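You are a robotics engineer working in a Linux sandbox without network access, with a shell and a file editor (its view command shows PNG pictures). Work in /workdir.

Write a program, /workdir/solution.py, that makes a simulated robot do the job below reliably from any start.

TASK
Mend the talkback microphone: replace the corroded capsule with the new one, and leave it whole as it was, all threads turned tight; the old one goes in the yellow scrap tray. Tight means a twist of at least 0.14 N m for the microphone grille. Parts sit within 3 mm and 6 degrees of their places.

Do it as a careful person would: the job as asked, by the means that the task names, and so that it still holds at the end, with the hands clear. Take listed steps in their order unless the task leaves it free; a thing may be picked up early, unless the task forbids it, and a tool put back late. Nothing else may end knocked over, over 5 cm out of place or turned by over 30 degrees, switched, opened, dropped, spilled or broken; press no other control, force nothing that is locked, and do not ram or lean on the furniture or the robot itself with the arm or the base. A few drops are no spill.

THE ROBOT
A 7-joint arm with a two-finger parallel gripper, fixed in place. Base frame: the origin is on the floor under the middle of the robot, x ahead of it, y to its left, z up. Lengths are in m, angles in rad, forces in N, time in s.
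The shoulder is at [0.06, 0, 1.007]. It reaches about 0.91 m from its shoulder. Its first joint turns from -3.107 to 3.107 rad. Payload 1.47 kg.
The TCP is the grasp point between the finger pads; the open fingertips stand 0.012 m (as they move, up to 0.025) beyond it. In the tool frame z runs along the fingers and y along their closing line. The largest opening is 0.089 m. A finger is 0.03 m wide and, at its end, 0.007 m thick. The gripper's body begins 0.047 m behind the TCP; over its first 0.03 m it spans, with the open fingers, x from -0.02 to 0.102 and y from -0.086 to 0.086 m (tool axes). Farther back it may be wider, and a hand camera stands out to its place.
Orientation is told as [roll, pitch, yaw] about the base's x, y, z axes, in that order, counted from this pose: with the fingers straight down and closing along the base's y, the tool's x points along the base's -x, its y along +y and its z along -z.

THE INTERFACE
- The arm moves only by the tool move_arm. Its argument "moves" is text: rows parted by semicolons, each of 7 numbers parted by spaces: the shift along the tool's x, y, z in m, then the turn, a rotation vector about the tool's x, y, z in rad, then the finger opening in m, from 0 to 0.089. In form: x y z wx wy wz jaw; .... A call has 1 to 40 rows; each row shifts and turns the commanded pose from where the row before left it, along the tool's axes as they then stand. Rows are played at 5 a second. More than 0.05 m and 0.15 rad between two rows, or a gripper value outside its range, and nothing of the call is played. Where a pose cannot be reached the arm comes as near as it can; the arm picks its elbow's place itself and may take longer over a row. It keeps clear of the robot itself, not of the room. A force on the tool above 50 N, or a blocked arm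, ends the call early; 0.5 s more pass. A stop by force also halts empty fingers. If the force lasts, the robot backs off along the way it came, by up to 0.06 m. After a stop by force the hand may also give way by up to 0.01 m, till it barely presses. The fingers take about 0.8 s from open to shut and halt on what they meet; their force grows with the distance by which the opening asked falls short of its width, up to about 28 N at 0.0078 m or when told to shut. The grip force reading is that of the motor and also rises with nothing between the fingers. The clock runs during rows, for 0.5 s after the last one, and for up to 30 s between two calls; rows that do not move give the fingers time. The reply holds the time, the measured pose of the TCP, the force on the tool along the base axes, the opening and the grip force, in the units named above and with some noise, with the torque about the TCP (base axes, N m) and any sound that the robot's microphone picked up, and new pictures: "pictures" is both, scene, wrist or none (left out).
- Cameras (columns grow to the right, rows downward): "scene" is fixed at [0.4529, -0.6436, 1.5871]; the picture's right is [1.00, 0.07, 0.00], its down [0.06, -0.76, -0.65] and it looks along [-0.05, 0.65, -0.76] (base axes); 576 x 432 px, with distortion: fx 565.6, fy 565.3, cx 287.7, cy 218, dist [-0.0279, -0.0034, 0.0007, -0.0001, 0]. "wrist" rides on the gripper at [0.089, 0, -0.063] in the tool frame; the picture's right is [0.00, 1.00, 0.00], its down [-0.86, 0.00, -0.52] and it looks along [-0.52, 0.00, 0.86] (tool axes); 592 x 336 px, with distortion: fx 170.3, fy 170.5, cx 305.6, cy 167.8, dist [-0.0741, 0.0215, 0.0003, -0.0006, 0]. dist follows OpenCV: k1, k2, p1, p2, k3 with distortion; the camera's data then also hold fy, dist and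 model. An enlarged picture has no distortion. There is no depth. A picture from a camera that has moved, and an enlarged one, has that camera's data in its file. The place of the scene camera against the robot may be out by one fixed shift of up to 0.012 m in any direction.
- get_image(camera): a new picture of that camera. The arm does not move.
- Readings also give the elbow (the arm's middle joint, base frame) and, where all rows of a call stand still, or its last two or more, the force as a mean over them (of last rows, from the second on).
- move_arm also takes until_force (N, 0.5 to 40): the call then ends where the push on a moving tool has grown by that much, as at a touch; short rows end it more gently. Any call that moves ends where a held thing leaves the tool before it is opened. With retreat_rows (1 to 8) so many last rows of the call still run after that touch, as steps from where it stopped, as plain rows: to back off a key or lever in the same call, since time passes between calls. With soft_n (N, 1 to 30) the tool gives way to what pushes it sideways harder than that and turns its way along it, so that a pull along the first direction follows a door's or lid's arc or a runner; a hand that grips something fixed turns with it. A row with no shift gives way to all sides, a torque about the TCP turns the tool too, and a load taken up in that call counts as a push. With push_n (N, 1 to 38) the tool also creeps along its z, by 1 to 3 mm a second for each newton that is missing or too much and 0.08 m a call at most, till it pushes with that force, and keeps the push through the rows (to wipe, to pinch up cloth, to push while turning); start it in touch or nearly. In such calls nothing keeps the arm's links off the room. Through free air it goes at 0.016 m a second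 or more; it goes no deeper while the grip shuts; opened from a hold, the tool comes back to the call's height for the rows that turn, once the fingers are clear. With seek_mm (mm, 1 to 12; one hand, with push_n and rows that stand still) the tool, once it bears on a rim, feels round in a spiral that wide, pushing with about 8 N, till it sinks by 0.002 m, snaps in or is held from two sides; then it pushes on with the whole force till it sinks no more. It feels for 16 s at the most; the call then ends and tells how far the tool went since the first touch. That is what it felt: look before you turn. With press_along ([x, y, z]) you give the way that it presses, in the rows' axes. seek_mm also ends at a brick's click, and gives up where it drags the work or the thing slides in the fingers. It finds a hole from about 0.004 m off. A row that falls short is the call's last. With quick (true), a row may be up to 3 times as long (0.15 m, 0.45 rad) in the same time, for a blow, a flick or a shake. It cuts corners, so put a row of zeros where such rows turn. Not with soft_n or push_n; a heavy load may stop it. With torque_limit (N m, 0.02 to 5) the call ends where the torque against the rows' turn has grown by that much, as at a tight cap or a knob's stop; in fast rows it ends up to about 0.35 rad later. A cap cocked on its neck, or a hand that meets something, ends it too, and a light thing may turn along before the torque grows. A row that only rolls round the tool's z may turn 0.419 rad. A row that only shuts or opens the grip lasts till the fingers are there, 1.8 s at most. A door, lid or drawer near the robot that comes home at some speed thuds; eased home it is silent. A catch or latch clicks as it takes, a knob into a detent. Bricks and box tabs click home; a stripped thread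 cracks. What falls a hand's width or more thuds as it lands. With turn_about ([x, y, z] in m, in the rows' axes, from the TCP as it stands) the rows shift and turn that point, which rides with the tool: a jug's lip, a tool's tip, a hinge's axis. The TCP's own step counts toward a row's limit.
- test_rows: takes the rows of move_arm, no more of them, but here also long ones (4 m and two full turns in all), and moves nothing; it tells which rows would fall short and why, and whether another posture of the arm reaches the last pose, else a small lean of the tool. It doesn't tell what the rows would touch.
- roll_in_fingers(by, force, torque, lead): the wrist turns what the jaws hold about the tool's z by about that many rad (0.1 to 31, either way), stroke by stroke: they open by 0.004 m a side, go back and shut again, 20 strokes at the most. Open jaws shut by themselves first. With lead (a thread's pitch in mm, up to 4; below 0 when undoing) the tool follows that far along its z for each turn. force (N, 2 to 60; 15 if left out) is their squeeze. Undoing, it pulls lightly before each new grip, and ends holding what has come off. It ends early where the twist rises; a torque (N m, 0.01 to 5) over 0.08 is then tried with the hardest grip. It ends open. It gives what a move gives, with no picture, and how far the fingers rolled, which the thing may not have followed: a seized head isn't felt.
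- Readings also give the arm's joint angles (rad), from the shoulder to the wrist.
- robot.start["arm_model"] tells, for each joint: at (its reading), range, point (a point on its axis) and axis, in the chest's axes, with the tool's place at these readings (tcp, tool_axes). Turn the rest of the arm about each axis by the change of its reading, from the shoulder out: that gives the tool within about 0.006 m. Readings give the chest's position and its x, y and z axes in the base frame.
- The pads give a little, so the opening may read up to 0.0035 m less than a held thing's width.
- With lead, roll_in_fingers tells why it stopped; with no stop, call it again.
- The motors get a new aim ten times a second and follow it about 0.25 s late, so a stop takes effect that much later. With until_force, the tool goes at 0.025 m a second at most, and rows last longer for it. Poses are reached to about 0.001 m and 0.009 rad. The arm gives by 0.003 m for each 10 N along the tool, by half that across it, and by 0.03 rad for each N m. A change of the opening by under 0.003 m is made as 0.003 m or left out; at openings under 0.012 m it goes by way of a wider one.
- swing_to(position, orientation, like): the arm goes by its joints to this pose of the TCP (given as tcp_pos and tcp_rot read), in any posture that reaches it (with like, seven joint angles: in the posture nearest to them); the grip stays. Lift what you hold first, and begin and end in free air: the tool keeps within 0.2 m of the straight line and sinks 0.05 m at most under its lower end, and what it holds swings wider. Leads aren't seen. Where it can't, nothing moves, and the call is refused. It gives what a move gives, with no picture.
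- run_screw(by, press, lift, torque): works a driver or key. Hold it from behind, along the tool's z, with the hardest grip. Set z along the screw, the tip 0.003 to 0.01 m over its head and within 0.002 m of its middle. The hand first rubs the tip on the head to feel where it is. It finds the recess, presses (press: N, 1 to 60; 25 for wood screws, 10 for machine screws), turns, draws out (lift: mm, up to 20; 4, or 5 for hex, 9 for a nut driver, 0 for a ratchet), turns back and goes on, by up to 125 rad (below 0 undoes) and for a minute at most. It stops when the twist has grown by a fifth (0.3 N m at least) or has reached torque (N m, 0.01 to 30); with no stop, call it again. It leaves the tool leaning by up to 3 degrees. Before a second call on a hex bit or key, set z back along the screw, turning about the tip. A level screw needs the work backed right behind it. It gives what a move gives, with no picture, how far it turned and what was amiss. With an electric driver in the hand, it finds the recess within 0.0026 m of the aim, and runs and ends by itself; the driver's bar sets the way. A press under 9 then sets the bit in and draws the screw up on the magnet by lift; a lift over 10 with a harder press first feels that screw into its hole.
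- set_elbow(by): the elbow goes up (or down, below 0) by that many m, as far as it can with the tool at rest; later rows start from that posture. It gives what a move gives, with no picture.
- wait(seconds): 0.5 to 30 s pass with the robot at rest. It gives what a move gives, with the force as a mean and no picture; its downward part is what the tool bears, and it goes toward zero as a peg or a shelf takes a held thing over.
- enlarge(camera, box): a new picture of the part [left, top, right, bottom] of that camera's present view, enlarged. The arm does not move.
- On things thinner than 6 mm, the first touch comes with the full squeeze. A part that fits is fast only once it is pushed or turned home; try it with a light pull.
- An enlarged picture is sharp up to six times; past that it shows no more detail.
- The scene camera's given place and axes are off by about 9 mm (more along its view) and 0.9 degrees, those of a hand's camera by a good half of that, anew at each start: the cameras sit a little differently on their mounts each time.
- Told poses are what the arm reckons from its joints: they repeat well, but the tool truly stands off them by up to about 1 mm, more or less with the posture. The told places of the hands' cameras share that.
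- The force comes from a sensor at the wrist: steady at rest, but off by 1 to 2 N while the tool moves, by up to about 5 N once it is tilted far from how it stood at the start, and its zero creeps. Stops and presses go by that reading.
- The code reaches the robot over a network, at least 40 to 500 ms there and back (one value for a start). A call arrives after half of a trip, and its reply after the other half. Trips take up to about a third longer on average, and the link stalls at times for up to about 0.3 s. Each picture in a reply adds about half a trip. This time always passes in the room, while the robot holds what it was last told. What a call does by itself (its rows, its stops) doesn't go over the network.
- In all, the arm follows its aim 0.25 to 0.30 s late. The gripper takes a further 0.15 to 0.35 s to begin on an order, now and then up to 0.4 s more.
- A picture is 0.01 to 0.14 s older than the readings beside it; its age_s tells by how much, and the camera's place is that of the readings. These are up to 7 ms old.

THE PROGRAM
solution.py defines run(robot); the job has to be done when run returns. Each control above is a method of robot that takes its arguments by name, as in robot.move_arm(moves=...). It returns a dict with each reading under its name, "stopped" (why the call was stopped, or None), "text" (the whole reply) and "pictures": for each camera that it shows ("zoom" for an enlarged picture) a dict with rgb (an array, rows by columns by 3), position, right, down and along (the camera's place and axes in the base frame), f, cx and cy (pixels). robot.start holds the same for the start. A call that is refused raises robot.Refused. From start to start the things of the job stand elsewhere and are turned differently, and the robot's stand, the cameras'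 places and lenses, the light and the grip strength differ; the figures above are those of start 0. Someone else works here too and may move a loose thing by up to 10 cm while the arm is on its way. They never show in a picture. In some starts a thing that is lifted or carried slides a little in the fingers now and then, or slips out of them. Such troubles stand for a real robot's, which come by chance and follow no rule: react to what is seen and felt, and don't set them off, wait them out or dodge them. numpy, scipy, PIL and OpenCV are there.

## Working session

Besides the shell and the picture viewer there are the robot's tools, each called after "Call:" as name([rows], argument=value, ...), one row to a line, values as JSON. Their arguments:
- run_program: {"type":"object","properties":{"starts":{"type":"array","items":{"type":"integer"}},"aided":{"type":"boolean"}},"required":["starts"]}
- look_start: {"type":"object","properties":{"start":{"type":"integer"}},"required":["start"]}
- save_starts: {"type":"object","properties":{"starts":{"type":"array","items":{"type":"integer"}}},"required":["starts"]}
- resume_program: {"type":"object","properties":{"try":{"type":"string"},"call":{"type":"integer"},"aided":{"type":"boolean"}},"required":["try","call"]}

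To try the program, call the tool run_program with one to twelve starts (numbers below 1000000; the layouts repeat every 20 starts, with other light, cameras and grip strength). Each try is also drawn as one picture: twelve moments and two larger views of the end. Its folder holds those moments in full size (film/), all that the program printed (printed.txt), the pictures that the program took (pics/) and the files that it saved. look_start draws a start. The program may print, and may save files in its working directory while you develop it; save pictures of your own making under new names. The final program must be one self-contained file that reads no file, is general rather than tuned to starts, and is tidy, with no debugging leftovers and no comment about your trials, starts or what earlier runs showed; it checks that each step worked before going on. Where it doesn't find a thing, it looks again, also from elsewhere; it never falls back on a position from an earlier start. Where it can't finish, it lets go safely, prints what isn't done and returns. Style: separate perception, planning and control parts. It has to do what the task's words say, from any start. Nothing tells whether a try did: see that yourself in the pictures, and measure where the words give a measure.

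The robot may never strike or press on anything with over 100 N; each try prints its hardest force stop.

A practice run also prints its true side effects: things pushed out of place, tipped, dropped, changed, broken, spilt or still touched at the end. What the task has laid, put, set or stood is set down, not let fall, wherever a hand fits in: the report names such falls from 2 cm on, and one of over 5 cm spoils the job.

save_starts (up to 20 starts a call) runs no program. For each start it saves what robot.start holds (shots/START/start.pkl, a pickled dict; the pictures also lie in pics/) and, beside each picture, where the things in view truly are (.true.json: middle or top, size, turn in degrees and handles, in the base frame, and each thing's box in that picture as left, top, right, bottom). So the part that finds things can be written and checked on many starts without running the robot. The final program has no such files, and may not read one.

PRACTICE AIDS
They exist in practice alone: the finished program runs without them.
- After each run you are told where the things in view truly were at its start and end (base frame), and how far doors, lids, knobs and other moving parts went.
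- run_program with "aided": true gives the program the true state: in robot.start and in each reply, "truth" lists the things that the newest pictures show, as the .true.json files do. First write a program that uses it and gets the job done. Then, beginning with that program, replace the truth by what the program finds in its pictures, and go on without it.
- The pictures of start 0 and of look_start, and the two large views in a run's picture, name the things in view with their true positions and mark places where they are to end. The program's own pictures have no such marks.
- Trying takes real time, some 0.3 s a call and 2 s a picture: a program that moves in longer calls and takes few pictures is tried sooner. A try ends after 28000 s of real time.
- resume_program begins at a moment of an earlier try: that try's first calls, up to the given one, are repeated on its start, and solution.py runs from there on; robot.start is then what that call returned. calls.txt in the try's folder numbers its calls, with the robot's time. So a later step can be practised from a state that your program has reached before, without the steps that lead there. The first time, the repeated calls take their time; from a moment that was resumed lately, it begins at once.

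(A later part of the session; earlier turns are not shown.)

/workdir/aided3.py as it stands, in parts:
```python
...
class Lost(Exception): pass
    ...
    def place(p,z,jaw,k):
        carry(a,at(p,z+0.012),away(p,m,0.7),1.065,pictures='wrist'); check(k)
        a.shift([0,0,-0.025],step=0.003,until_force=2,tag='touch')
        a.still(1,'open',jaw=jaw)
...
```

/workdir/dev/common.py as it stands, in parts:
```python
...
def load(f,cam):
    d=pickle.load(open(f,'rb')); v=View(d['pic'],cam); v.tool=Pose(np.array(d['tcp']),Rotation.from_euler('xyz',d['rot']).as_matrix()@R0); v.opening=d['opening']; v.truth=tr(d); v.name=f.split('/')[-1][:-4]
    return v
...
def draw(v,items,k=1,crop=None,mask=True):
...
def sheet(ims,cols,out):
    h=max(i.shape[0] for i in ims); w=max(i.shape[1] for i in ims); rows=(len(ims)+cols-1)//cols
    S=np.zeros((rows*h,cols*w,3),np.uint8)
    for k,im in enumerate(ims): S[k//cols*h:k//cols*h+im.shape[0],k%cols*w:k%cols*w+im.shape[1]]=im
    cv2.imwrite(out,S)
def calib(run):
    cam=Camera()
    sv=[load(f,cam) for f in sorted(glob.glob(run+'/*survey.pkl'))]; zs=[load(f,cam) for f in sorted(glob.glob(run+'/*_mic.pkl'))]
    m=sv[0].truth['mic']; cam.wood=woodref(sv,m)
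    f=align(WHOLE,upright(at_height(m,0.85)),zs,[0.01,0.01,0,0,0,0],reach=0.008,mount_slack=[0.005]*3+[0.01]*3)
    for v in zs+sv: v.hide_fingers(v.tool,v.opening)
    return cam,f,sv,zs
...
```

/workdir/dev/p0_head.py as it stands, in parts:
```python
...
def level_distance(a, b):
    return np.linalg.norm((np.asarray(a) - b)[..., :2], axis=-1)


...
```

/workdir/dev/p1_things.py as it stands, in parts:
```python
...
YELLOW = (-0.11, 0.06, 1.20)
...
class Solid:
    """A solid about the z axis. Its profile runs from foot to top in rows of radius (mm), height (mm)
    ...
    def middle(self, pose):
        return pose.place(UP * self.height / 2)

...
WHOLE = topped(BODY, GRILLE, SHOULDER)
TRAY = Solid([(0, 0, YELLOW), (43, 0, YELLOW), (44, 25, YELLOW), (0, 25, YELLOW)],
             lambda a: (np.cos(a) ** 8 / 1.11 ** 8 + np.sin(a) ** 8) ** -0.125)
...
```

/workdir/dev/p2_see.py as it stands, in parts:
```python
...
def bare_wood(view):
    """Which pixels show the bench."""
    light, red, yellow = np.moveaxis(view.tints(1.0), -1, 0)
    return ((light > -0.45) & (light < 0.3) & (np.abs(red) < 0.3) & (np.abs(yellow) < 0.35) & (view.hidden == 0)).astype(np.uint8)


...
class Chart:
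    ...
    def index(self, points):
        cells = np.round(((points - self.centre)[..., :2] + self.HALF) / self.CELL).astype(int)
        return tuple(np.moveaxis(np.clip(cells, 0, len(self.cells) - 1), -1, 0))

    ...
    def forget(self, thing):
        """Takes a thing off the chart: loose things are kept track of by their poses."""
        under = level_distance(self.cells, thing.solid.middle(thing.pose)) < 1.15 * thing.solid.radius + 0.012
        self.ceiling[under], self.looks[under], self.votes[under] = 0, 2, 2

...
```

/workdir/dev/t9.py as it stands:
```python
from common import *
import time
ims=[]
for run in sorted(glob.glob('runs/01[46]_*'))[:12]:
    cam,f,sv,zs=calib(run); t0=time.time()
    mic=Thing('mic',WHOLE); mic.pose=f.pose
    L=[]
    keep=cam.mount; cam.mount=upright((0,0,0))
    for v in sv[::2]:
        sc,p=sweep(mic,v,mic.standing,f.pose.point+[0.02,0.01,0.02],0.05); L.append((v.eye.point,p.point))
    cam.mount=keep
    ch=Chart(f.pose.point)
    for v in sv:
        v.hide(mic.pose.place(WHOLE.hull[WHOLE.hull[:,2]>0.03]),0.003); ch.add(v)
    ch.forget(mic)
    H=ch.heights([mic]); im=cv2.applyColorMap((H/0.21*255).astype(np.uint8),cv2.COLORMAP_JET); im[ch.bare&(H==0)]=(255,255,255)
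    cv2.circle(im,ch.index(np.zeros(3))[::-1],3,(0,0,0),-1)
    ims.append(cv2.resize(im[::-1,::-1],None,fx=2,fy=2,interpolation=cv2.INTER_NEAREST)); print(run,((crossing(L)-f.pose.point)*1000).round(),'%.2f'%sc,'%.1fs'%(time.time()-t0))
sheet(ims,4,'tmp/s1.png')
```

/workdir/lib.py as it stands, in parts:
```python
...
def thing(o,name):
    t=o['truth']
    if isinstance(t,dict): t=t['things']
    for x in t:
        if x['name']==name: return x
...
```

View /workdir/tmp/s1.png

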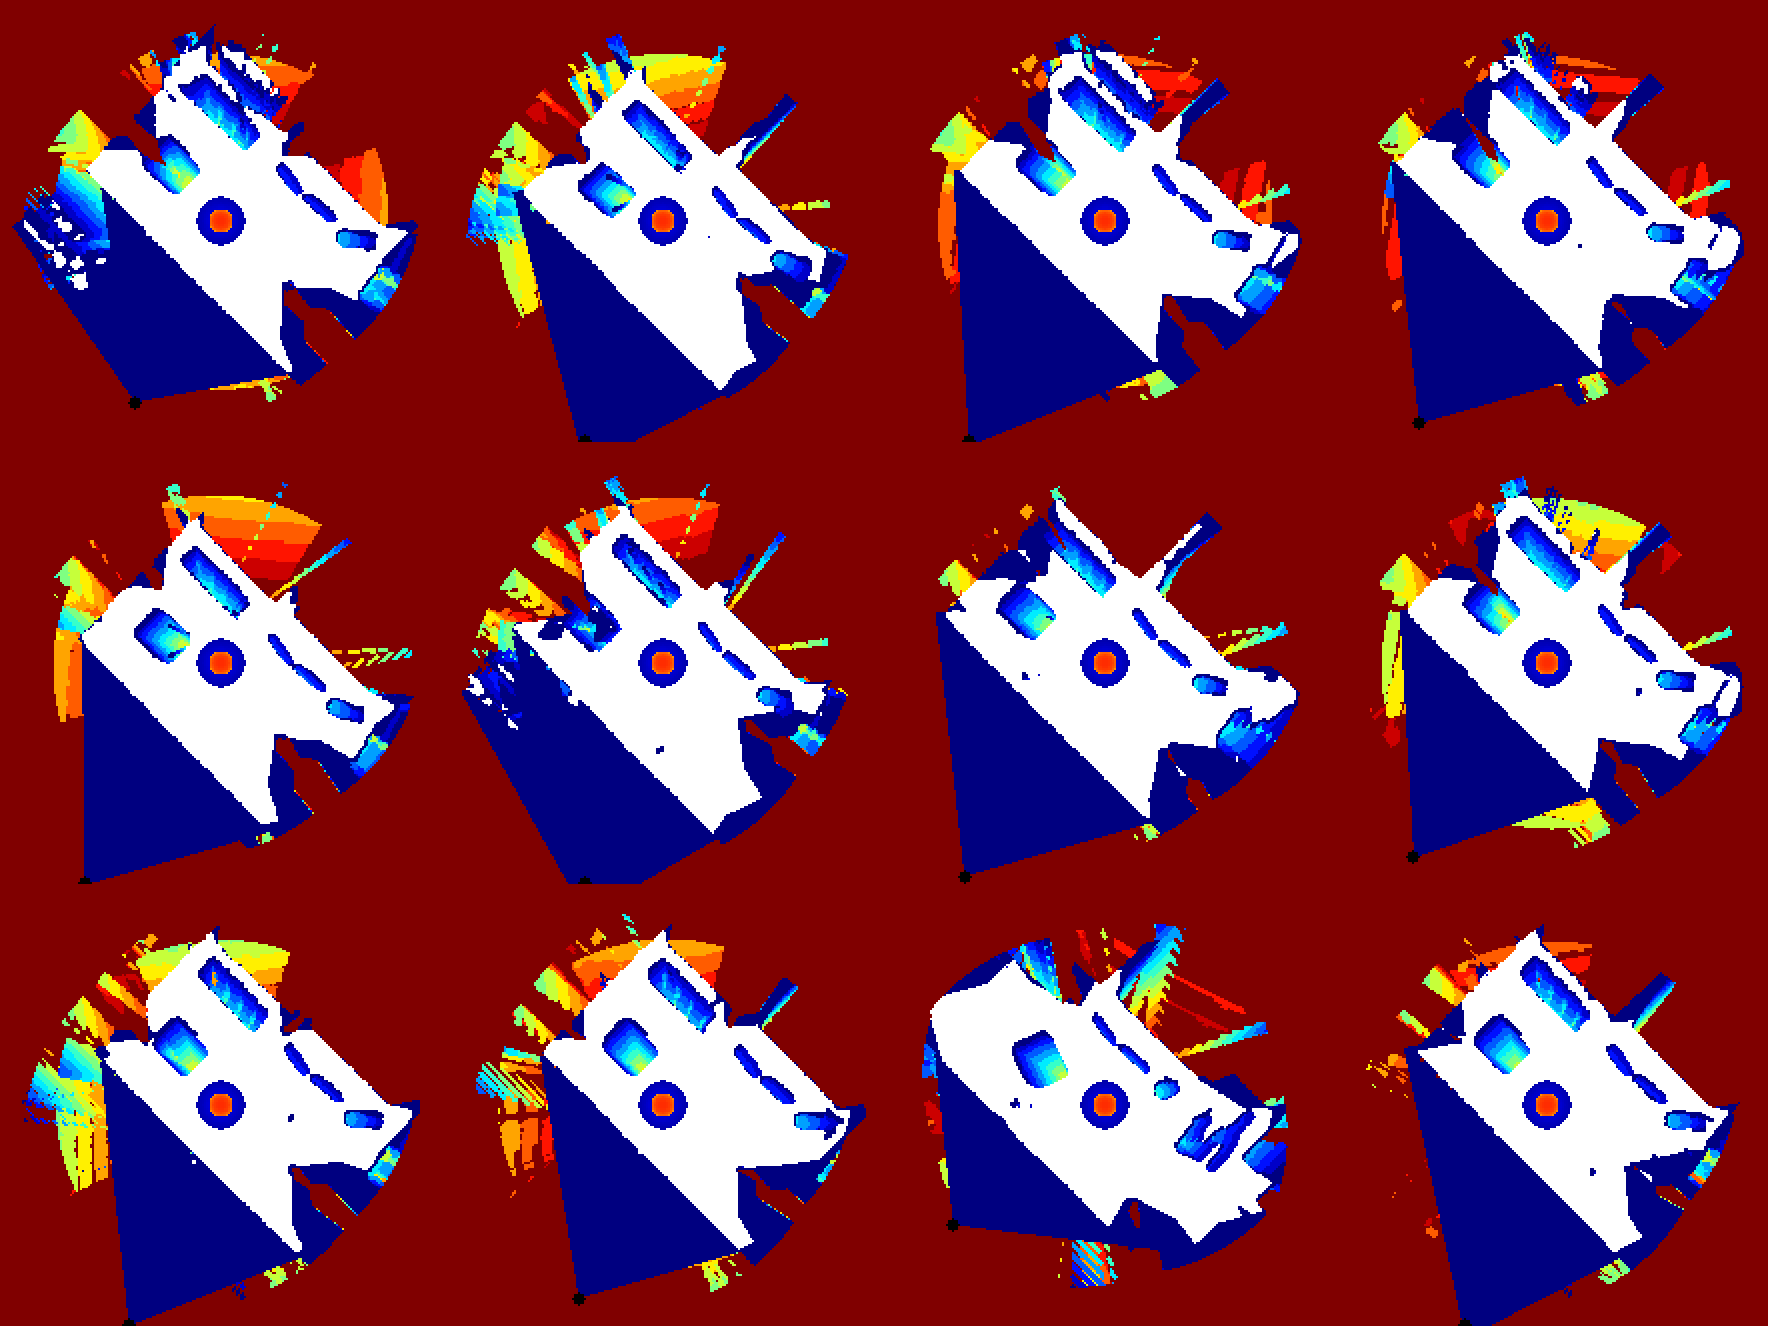

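```bash
cd /workdir; python - <<'E'
import pickle
print({(tuple(pickle.load(open(f'shots/{s}/start.pkl','rb'))['chest position']),tuple(pickle.load(open(f'shots/{s}/start.pkl','rb'))['arm_model']['point'][1])) for s in range(20)})
E
for r in 016_start150 016_start176; do grep -E "^(grip|touch|seek|push|tight|screw|undo|pull|wait|twist|FJ)" runs/$r/log.txt | sed 's/ |.*//' | sed 's/r\[[^]]*\] //' | cut -c1-150; echo; done | head -75; grep -h -i "left\|leaves" runs/01[456]_*/log.txt runs/01[456]_*/printed.txt | cut -c1-300 | head -3; tail -12 runs/016_start150/printed.txt | cut -c1-600
```

```text
{((0.0002, -0.0002, 1.007), (0.06, 0.0, 0.0)), ((0.0001, 0.0001, 1.0068), (0.06, 0.0, 0.0)), ((0.0001, 0.0001, 1.0071), (0.06, 0.0, 0.0)), ((-0.0001, 0.0, 1.0071), (0.06, 0.0, 0.0)), ((-0.0002, 0.0001, 1.0069), (0.06, 0.0, 0.0)), ((-0.0001, -0.0001, 1.007), (0.06, 0.0, 0.0)), ((-0.0002, -0.0, 1.007), (0.06, 0.0, 0.0)), ((-0.0, 0.0001, 1.0068), (0.06, 0.0, 0.0)), ((-0.0001, -0.0001, 1.0071), (0.06, 0.0, 0.0)), ((-0.0001, 0.0002, 1.0068), (0.06, 0.0, 0.0)), ((-0.0001, -0.0, 1.0072), (0.06, 0.0, 0.0)), ((0.0001, -0.0001, 1.0071), (0.06, 0.0, 0.0)), ((0.0001, -0.0, 1.007), (0.06, 0.0, 0.0)), ((-0.0, 0.0001, 1.007), (0.06, 0.0, 0.0))}
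grip    t38.0 p[0.5318, -0.3524, 0.9965] F[-1.0, -0.9, 0.5] T[0.05, 0.0, 0.02] o0.0529 g28.1 j7 -0.61  
grip    t44.4 p[0.5326, -0.3521, 0.9967] F[0.1, -0.3, 2.0] T[0.03, 0.07, 0.0] o0.0540 g27.6 j7 2.53  
undo    t52.8 p[0.5326, -0.3521, 0.9979] F[0.8, -0.4, 0.5] T[0.03, 0.08, 0.0] o0.0540 g28.0 j7 -2.56  
grip    t59.9 p[0.5322, -0.3521, 0.9982] F[0.2, 0.3, 1.9] T[0.04, 0.06, 0.01] o0.0540 g27.9 j7 2.45  
undo    t68.3 p[0.5324, -0.3518, 0.9996] F[0.7, -0.3, 0.8] T[0.01, 0.07, 0.02] o0.0540 g27.4 j7 -2.68  
grip    t75.8 p[0.5322, -0.3519, 0.9995] F[0.5, 0.0, 0.2] T[0.01, 0.07, 0.0] o0.0544 g27.6 j7 2.48  
undo    t84.2 p[0.5323, -0.3517, 1.0007] F[0.1, 0.1, 0.2] T[0.01, 0.06, 0.02] o0.0544 g27.6 j7 -2.66  
pull    t86.0 p[0.5323, -0.3517, 1.0007] F[1.0, -0.3, -6.8] T[-0.03, 0.03, 0.04] o0.0544 g27.8 j7 -2.66  
grip    t94.5 p[0.5322, -0.3521, 1.0002] F[0.6, 0.1, 0.2] T[0.0, 0.07, 0.0] o0.0536 g27.5 j7 2.49  
undo    t102.9 p[0.5322, -0.3517, 1.0009] F[0.5, -0.1, 0.1] T[0.02, 0.08, 0.01] o0.0536 g27.4 j7 -2.65  
pull    t104.7 p[0.5321, -0.3517, 1.0043] F[0.5, 0.0, -0.4] T[0.01, 0.08, -0.01] o0.0536 g27.8 j7 -2.65  
touch   t117.7 p[0.4334, -0.4512, 0.8783] F[0.1, 0.1, 0.7] T[0.03, 0.03, 0.0] o0.0533 g26.4 j7 0.73 ['stopped in row 6: the force on the tool changed 
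grip    t147.8 p[0.532, -0.3514, 1.0145] F[0.5, -0.0, 0.3] T[0.02, 0.09, 0.0] o0.0363 g16.5 j7 0.95  
touch   t157.6 p[0.3485, -0.5362, 0.8893] F[0.8, 0.2, 0.9] T[0.0, 0.12, 0.01] o0.0363 g16.5 j7 0.31 ['stopped in row 6: the force on the tool changed 
grip    t186.0 p[0.5327, -0.3519, 1.0017] F[1.8, -0.2, 0.5] T[-0.03, 0.12, 0.03] o0.0248 g27.5 j7 0.94  
grip    t190.9 p[0.5325, -0.3521, 1.0011] F[0.9, -0.0, 0.5] T[0.0, 0.15, 0.01] o0.0248 g28.1 j7 -0.58  
pull    t192.4 p[0.5325, -0.3522, 1.0011] F[1.5, -0.6, -5.9] T[-0.02, 0.13, -0.03] o0.0248 g28.0 j7 -0.58  
pull    t194.0 p[0.5323, -0.3522, 1.0084] F[0.9, 0.1, -2.9] T[-0.03, 0.13, 0.01] o0.0248 g27.3 j7 -0.58 ['heard: pop'] 
touch   t206.4 p[0.6508, -0.1695, 0.8801] F[0.9, 0.1, 0.8] T[0.01, 0.12, 0.0] o0.0248 g27.7 j7 1.81 ['stopped in row 15: the force on the tool changed
grip    t241.2 p[0.4963, -0.179, 0.8776] F[0.9, 0.1, 0.6] T[0.0, 0.12, 0.0] o0.0248 g28.0 j7 -2.96  
grip    t246.4 p[0.4969, -0.179, 0.8781] F[0.8, 0.2, 0.9] T[-0.02, 0.13, -0.01] o0.0248 g28.2 j7 -1.41  
seek    t264.8 p[0.5339, -0.3524, 1.0045] F[1.3, 0.3, 7.6] T[0.03, 0.19, 0.0] o0.0248 g27.8 j7 -0.72 ['the tool went since the first touch: [0.0012, -
push    t267.2 p[0.5336, -0.3522, 1.0042] F[-1.4, 2.5, 12.7] T[0.0, 0.17, 0.0] o0.0248 g27.8 j7 -0.72  
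touch   t275.2 p[0.5316, -0.3524, 1.0309] F[0.6, 0.2, 1.3] T[0.0, 0.1, 0.0] o0.0000 g20.9 j7 -0.71 ['stopped in row 5: the force on the tool changed b
push20  t277.6 p[0.5313, -0.3539, 1.0297] F[-0.9, 1.7, 16.4] T[0.04, 0.13, 0.0] o0.0000 g21.8 j7 -0.71  
push26  t279.9 p[0.5315, -0.3522, 1.0293] F[0.3, 2.0, 24.6] T[0.04, 0.12, -0.04] o0.0000 g22.1 j7 -0.71 ['heard: snap'] 
FJ 0.035
grip    t294.0 p[0.3479, -0.537, 0.8894] F[0.7, 0.2, 0.6] T[0.0, 0.09, -0.01] o0.0352 g0.9 j7 0.14  
wait    t295.6 p[0.3479, -0.537, 0.8894] F[0.7, 0.1, 0.8] T[-0.02, 0.11, 0.0] o0.0352 g0.9 j7 0.14  
touch   t308.8 p[0.5326, -0.3524, 1.0142] F[0.9, 0.5, 0.7] T[-0.07, 0.14, 0.0] o0.0363 g4.2 j7 -0.74 ['stopped in row 14: the force on the tool change
grip    t325.1 p[0.4332, -0.4512, 0.8778] F[0.7, 0.6, 0.6] T[-0.07, 0.1, 0.0] o0.0529 g28.0 j7 0.30  
grip    t330.8 p[0.433, -0.4517, 0.8784] F[0.8, 0.5, 0.5] T[-0.07, 0.14, -0.01] o0.0529 g27.7 j7 -1.15  
touch   t346.8 p[0.5326, -0.3522, 1.0029] F[2.8, -1.9, 0.3] T[0.0, 0.18, 0.01] o0.0525 g27.4 j7 -2.81 ['stopped in row 18: the force on the tool chang
screw   t356.5 p[0.5329, -0.352, 1.0014] F[1.5, 0.7, 3.6] T[-0.08, 0.15, 0.03] o0.0525 g27.3 j7 2.23  
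grip    t363.8 p[0.5323, -0.3519, 1.0002] F[0.6, 0.5, 0.8] T[-0.08, 0.15, 0.0] o0.0544 g27.6 j7 -2.40  
screw   t373.4 p[0.5324, -0.3519, 0.9987] F[0.8, 0.5, 3.1] T[-0.05, 0.13, 0.01] o0.0540 g27.6 j7 2.63  
grip    t380.6 p[0.5323, -0.352, 0.9982] F[0.5, 0.7, 0.5] T[-0.1, 0.11, 0.01] o0.0540 g27.4 j7 -2.40  
screw   t390.2 p[0.5325, -0.352, 0.9967] F[0.7, 1.0, 3.5] T[-0.05, 0.17, 0.03] o0.0540 g27.6 j7 2.65  
grip    t397.0 p[0.5323, -0.3518, 0.9951] F[0.6, 0.3, 0.4] T[-0.04, 0.11, 0.0] o0.0533 g27.8 j7 -2.42  
screw   t402.0 p[0.5323, -0.3517, 0.9944] F[0.7, 0.3, 0.9] T[-0.03, 0.12, -0.12] o0.0533 g28.1 j7 0.07 ['stopped in row 20: the torque grew by the amo
tight   t403.6 p[0.5323, -0.3517, 0.9944] F[0.6, 0.1, 0.4] T[-0.04, 0.1, 0.14] o0.0533 g27.3 j7 0.14  
tight   t405.2 p[0.5323, -0.3517, 0.9944] F[0.6, 0.2, 0.4] T[-0.06, 0.11, 0.17] o0.0533 g27.5 j7 0.22  
tight   t406.8 p[0.5323, -0.3517, 0.9944] F[0.8, 0.4, 0.4] T[-0.04, 0.1, 0.19] o0.0533 g27.6 j7 0.29  
tight   t408.3 p[0.5323, -0.3517, 0.9944] F[0.7, 0.1, 0.2] T[-0.04, 0.13, 0.23] o0.0533 g27.4 j7 0.37  
tight   t409.9 p[0.5322, -0.3516, 0.9944] F[-0.3, 0.0, 0.5] T[-0.02, 0.13, 0.56] o0.0533 g27.1 j7 0.44  

grip    t26.6 p[0.5935, -0.2213, 0.9959] F[-0.0, 0.3, -0.3] T[-0.03, -0.01, 0.01] o0.0534 g27.7 j7 -0.85  
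grip    t32.4 p[0.5934, -0.2212, 0.9957] F[0.1, 0.3, -0.6] T[-0.05, 0.03, 0.01] o0.0526 g27.6 j7 2.58  
undo    t40.6 p[0.5933, -0.2212, 0.9971] F[0.1, 0.2, 0.0] T[-0.03, -0.03, 0.02] o0.0526 g28.0 j7 -2.56  
grip    t47.2 p[0.5933, -0.2213, 0.9971] F[-0.1, 0.4, -0.5] T[-0.02, -0.01, 0.0] o0.0523 g27.6 j7 2.54  
undo    t55.4 p[0.5936, -0.2213, 0.9982] F[0.1, 0.2, 2.1] T[-0.01, 0.04, -0.03] o0.0523 g27.6 j7 -2.60  
grip    t62.0 p[0.5933, -0.2214, 0.9976] F[-0.1, 0.3, -0.2] T[-0.02, -0.01, 0.01] o0.0530 g28.0 j7 2.53  
undo    t70.2 p[0.5934, -0.2212, 0.999] F[-0.1, 0.4, 2.2] T[-0.22, 0.09, 0.02] o0.0530 g27.6 j7 -2.61  
pull    t71.6 p[0.5934, -0.2212, 0.999] F[1.5, -0.2, -5.9] T[-0.2, 0.04, 0.03] o0.0530 g27.4 j7 -2.61  
grip    t79.5 p[0.5939, -0.2213, 0.9987] F[0.1, 0.2, -0.2] T[-0.03, -0.02, 0.02] o0.0534 g28.0 j7 2.54  
undo    t87.7 p[0.5928, -0.2213, 0.9997] F[0.1, 0.0, 0.0] T[-0.04, 0.03, -0.01] o0.0534 g27.7 j7 -2.60  
pull    t89.3 p[0.593, -0.2211, 1.0025] F[0.2, 0.2, -0.8] T[-0.02, 0.02, -0.01] o0.0534 g27.2 j7 -2.60  
touch   t102.1 p[0.494, -0.3212, 0.8768] F[0.1, 0.4, 0.2] T[-0.02, 0.04, 0.0] o0.0534 g27.8 j7 0.94 ['stopped in row 6: the force on the tool changed 
grip    t118.7 p[0.5929, -0.2208, 1.0152] F[0.2, 0.1, -0.3] T[-0.03, 0.05, -0.01] o0.0355 g13.6 j7 1.09  
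touch   t126.9 p[0.4102, -0.4049, 0.8905] F[0.2, 0.3, 0.1] T[-0.03, 0.05, 0.0] o0.0355 g12.8 j7 0.70 ['stopped in row 6: the force on the tool changed
grip    t143.1 p[0.5936, -0.222, 1.0026] F[1.7, -0.1, -0.3] T[-0.04, 0.01, 0.0] o0.0250 g27.8 j7 1.10  
grip    t147.2 p[0.5933, -0.2213, 1.0021] F[0.4, 1.0, -0.4] T[0.04, 0.09, 0.04] o0.0250 g27.3 j7 -0.46  
pull    t148.6 p[0.5933, -0.2213, 1.0021] F[1.6, -0.1, -6.6] T[0.03, 0.06, 0.01] o0.0250 g27.9 j7 -0.46  
pull    t150.0 p[0.5934, -0.2215, 1.0087] F[0.4, 0.1, -4.2] T[-0.01, 0.02, -0.01] o0.0250 g27.4 j7 -0.45 ['heard: pop'] 
touch   t161.4 p[0.7578, -0.0623, 0.881] F[0.0, 0.3, 0.1] T[-0.03, 0.07, -0.01] o0.0250 g28.3 j7 2.19 ['stopped in row 15: the force on the tool chang
grip    t187.9 p[0.7306, -0.194, 0.8782] F[0.6, 0.0, -0.5] T[-0.01, 0.08, 0.0] o0.0250 g28.1 j7 -1.13  
grip    t192.2 p[0.7307, -0.1939, 0.8781] F[0.5, 0.0, -0.2] T[0.0, 0.06, -0.01] o0.0250 g28.0 j7 0.36  
seek    t204.5 p[0.5925, -0.2207, 1.0045] F[0.2, 0.8, 5.8] T[-0.07, -0.11, -0.01] o0.0250 g28.1 j7 -0.48 ['the tool went since the first touch: [-0.00
push    t206.7 p[0.5934, -0.2212, 1.0042] F[-0.7, 1.0, 12.0] T[0.01, 0.11, -0.01] o0.0250 g27.7 j7 -0.48  
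touch   t213.7 p[0.5934, -0.2208, 1.0307] F[0.1, 0.3, -0.1] T[-0.04, 0.05, 0.0] o0.0000 g22.1 j7 -0.47 ['stopped in row 5: the force on the tool chang
push20  t215.8 p[0.5933, -0.2214, 1.0299] F[-2.3, 1.5, 15.7] T[-0.04, 0.1, 0.0] o0.0000 g22.0 j7 -0.48  
push26  t218.0 p[0.5932, -0.2207, 1.029] F[-1.7, 1.8, 24.4] T[-0.04, 0.13, -0.01] o0.0000 g21.9 j7 -0.47 ['heard: snap'] 
FJ 0.035
grip    t230.6 p[0.4107, -0.4062, 0.8901] F[0.2, 0.4, -0.3] T[-0.06, 0.04, 0.0] o0.0355 g0.7 j7 0.69  
wait    t232.0 p[0.4107, -0.4062, 0.8901] F[0.2, 0.4, -0.3] T[-0.07, 0.04, 0.0] o0.0355 g0.6 j7 0.69  
go      t136.7 p[0.5547, -0.3407, 1.0499] r[0.004, 0.0, 3.004] F[0.4, -0.2, 0.3] T[0.03, 0.04, 0.0] o0.0000 g23.0 j7 -0.46 ['heard: thud', 'stopped in row 1: the held thing left the tool; the commanded pose is now the measured one']  |old [0.446, -0.223, 0.875] y-139 t148
carry   t138.0 p[0.5568, -0.3353, 1.0495] r[0.004, 0.0, 2.91] F[0.3, -0.2, 0.0] T[0.02, 0.03, 0.0] o0.0000 g22.4 j7 -0.36 ['heard: thud, thud', 'stopped in row 1: the held thing left the tool; the commanded pose is now the measured one']  |old [0.256, -0.143, 0.013] y-54 t90
```

```bash
cd /workdir; python - <<'E'
import re
p='dev/p2_see.py'; s=open(p).read()
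s=s.replace('''    return ((light > -0.45) & (light < 0.3) & (np.abs(red) < 0.3) & (np.abs(yellow) < 0.35) & (view.hidden == 0)).astype(np.uint8)''',
'''    return ((light > -0.45) & (light < 0.25) & (np.hypot(red, yellow) < 0.26) & (view.hidden == 0)).astype(np.uint8)''')
s=s.replace('''        under = level_distance(self.cells, thing.solid.middle(thing.pose)) < 1.15 * thing.solid.radius + 0.012
''','''        under = np.zeros(self.ceiling.shape, np.uint8)
        under[self.index(thing.pose.place(thing.solid.corners))] = 1
        under = cv2.dilate(under, np.ones((7, 7), np.uint8)) > 0
''')
open(p,'w').write(s)
p='dev/p1_things.py'; s=open(p).read()
s=s.replace('''TRAY = Solid([(0, 0, YELLOW), (43, 0, YELLOW), (44, 25, YELLOW), (0, 25, YELLOW)],''','''TRAY_FLOOR = 0.004
TRAY = Solid([(0, 0, YELLOW), (43, 0, YELLOW), (44, 25, YELLOW), (41, 25, YELLOW), (40, 4, YELLOW), (0, 4, YELLOW)],''')
open(p,'w').write(s)
E
cat > dev/t10.py <<'E'
from common import *
ims=[]
for run in ['runs/014_start106','runs/014_start85','runs/014_start21','runs/016_start153']:
    cam,f,sv,zs=calib(run)
    for v in sv[:3]:
        im=draw(v,[]); w=cv2.morphologyEx(bare_wood(v), cv2.MORPH_OPEN, np.ones((5, 5), np.uint8)); im[w>0]=im[w>0]*0.6+[100,0,0]; ims.append(im)
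sheet(ims,3,'tmp/s2.png')
E
python dev/t10.py; python dev/t9.py >/dev/null
```

```text
(no output)
```

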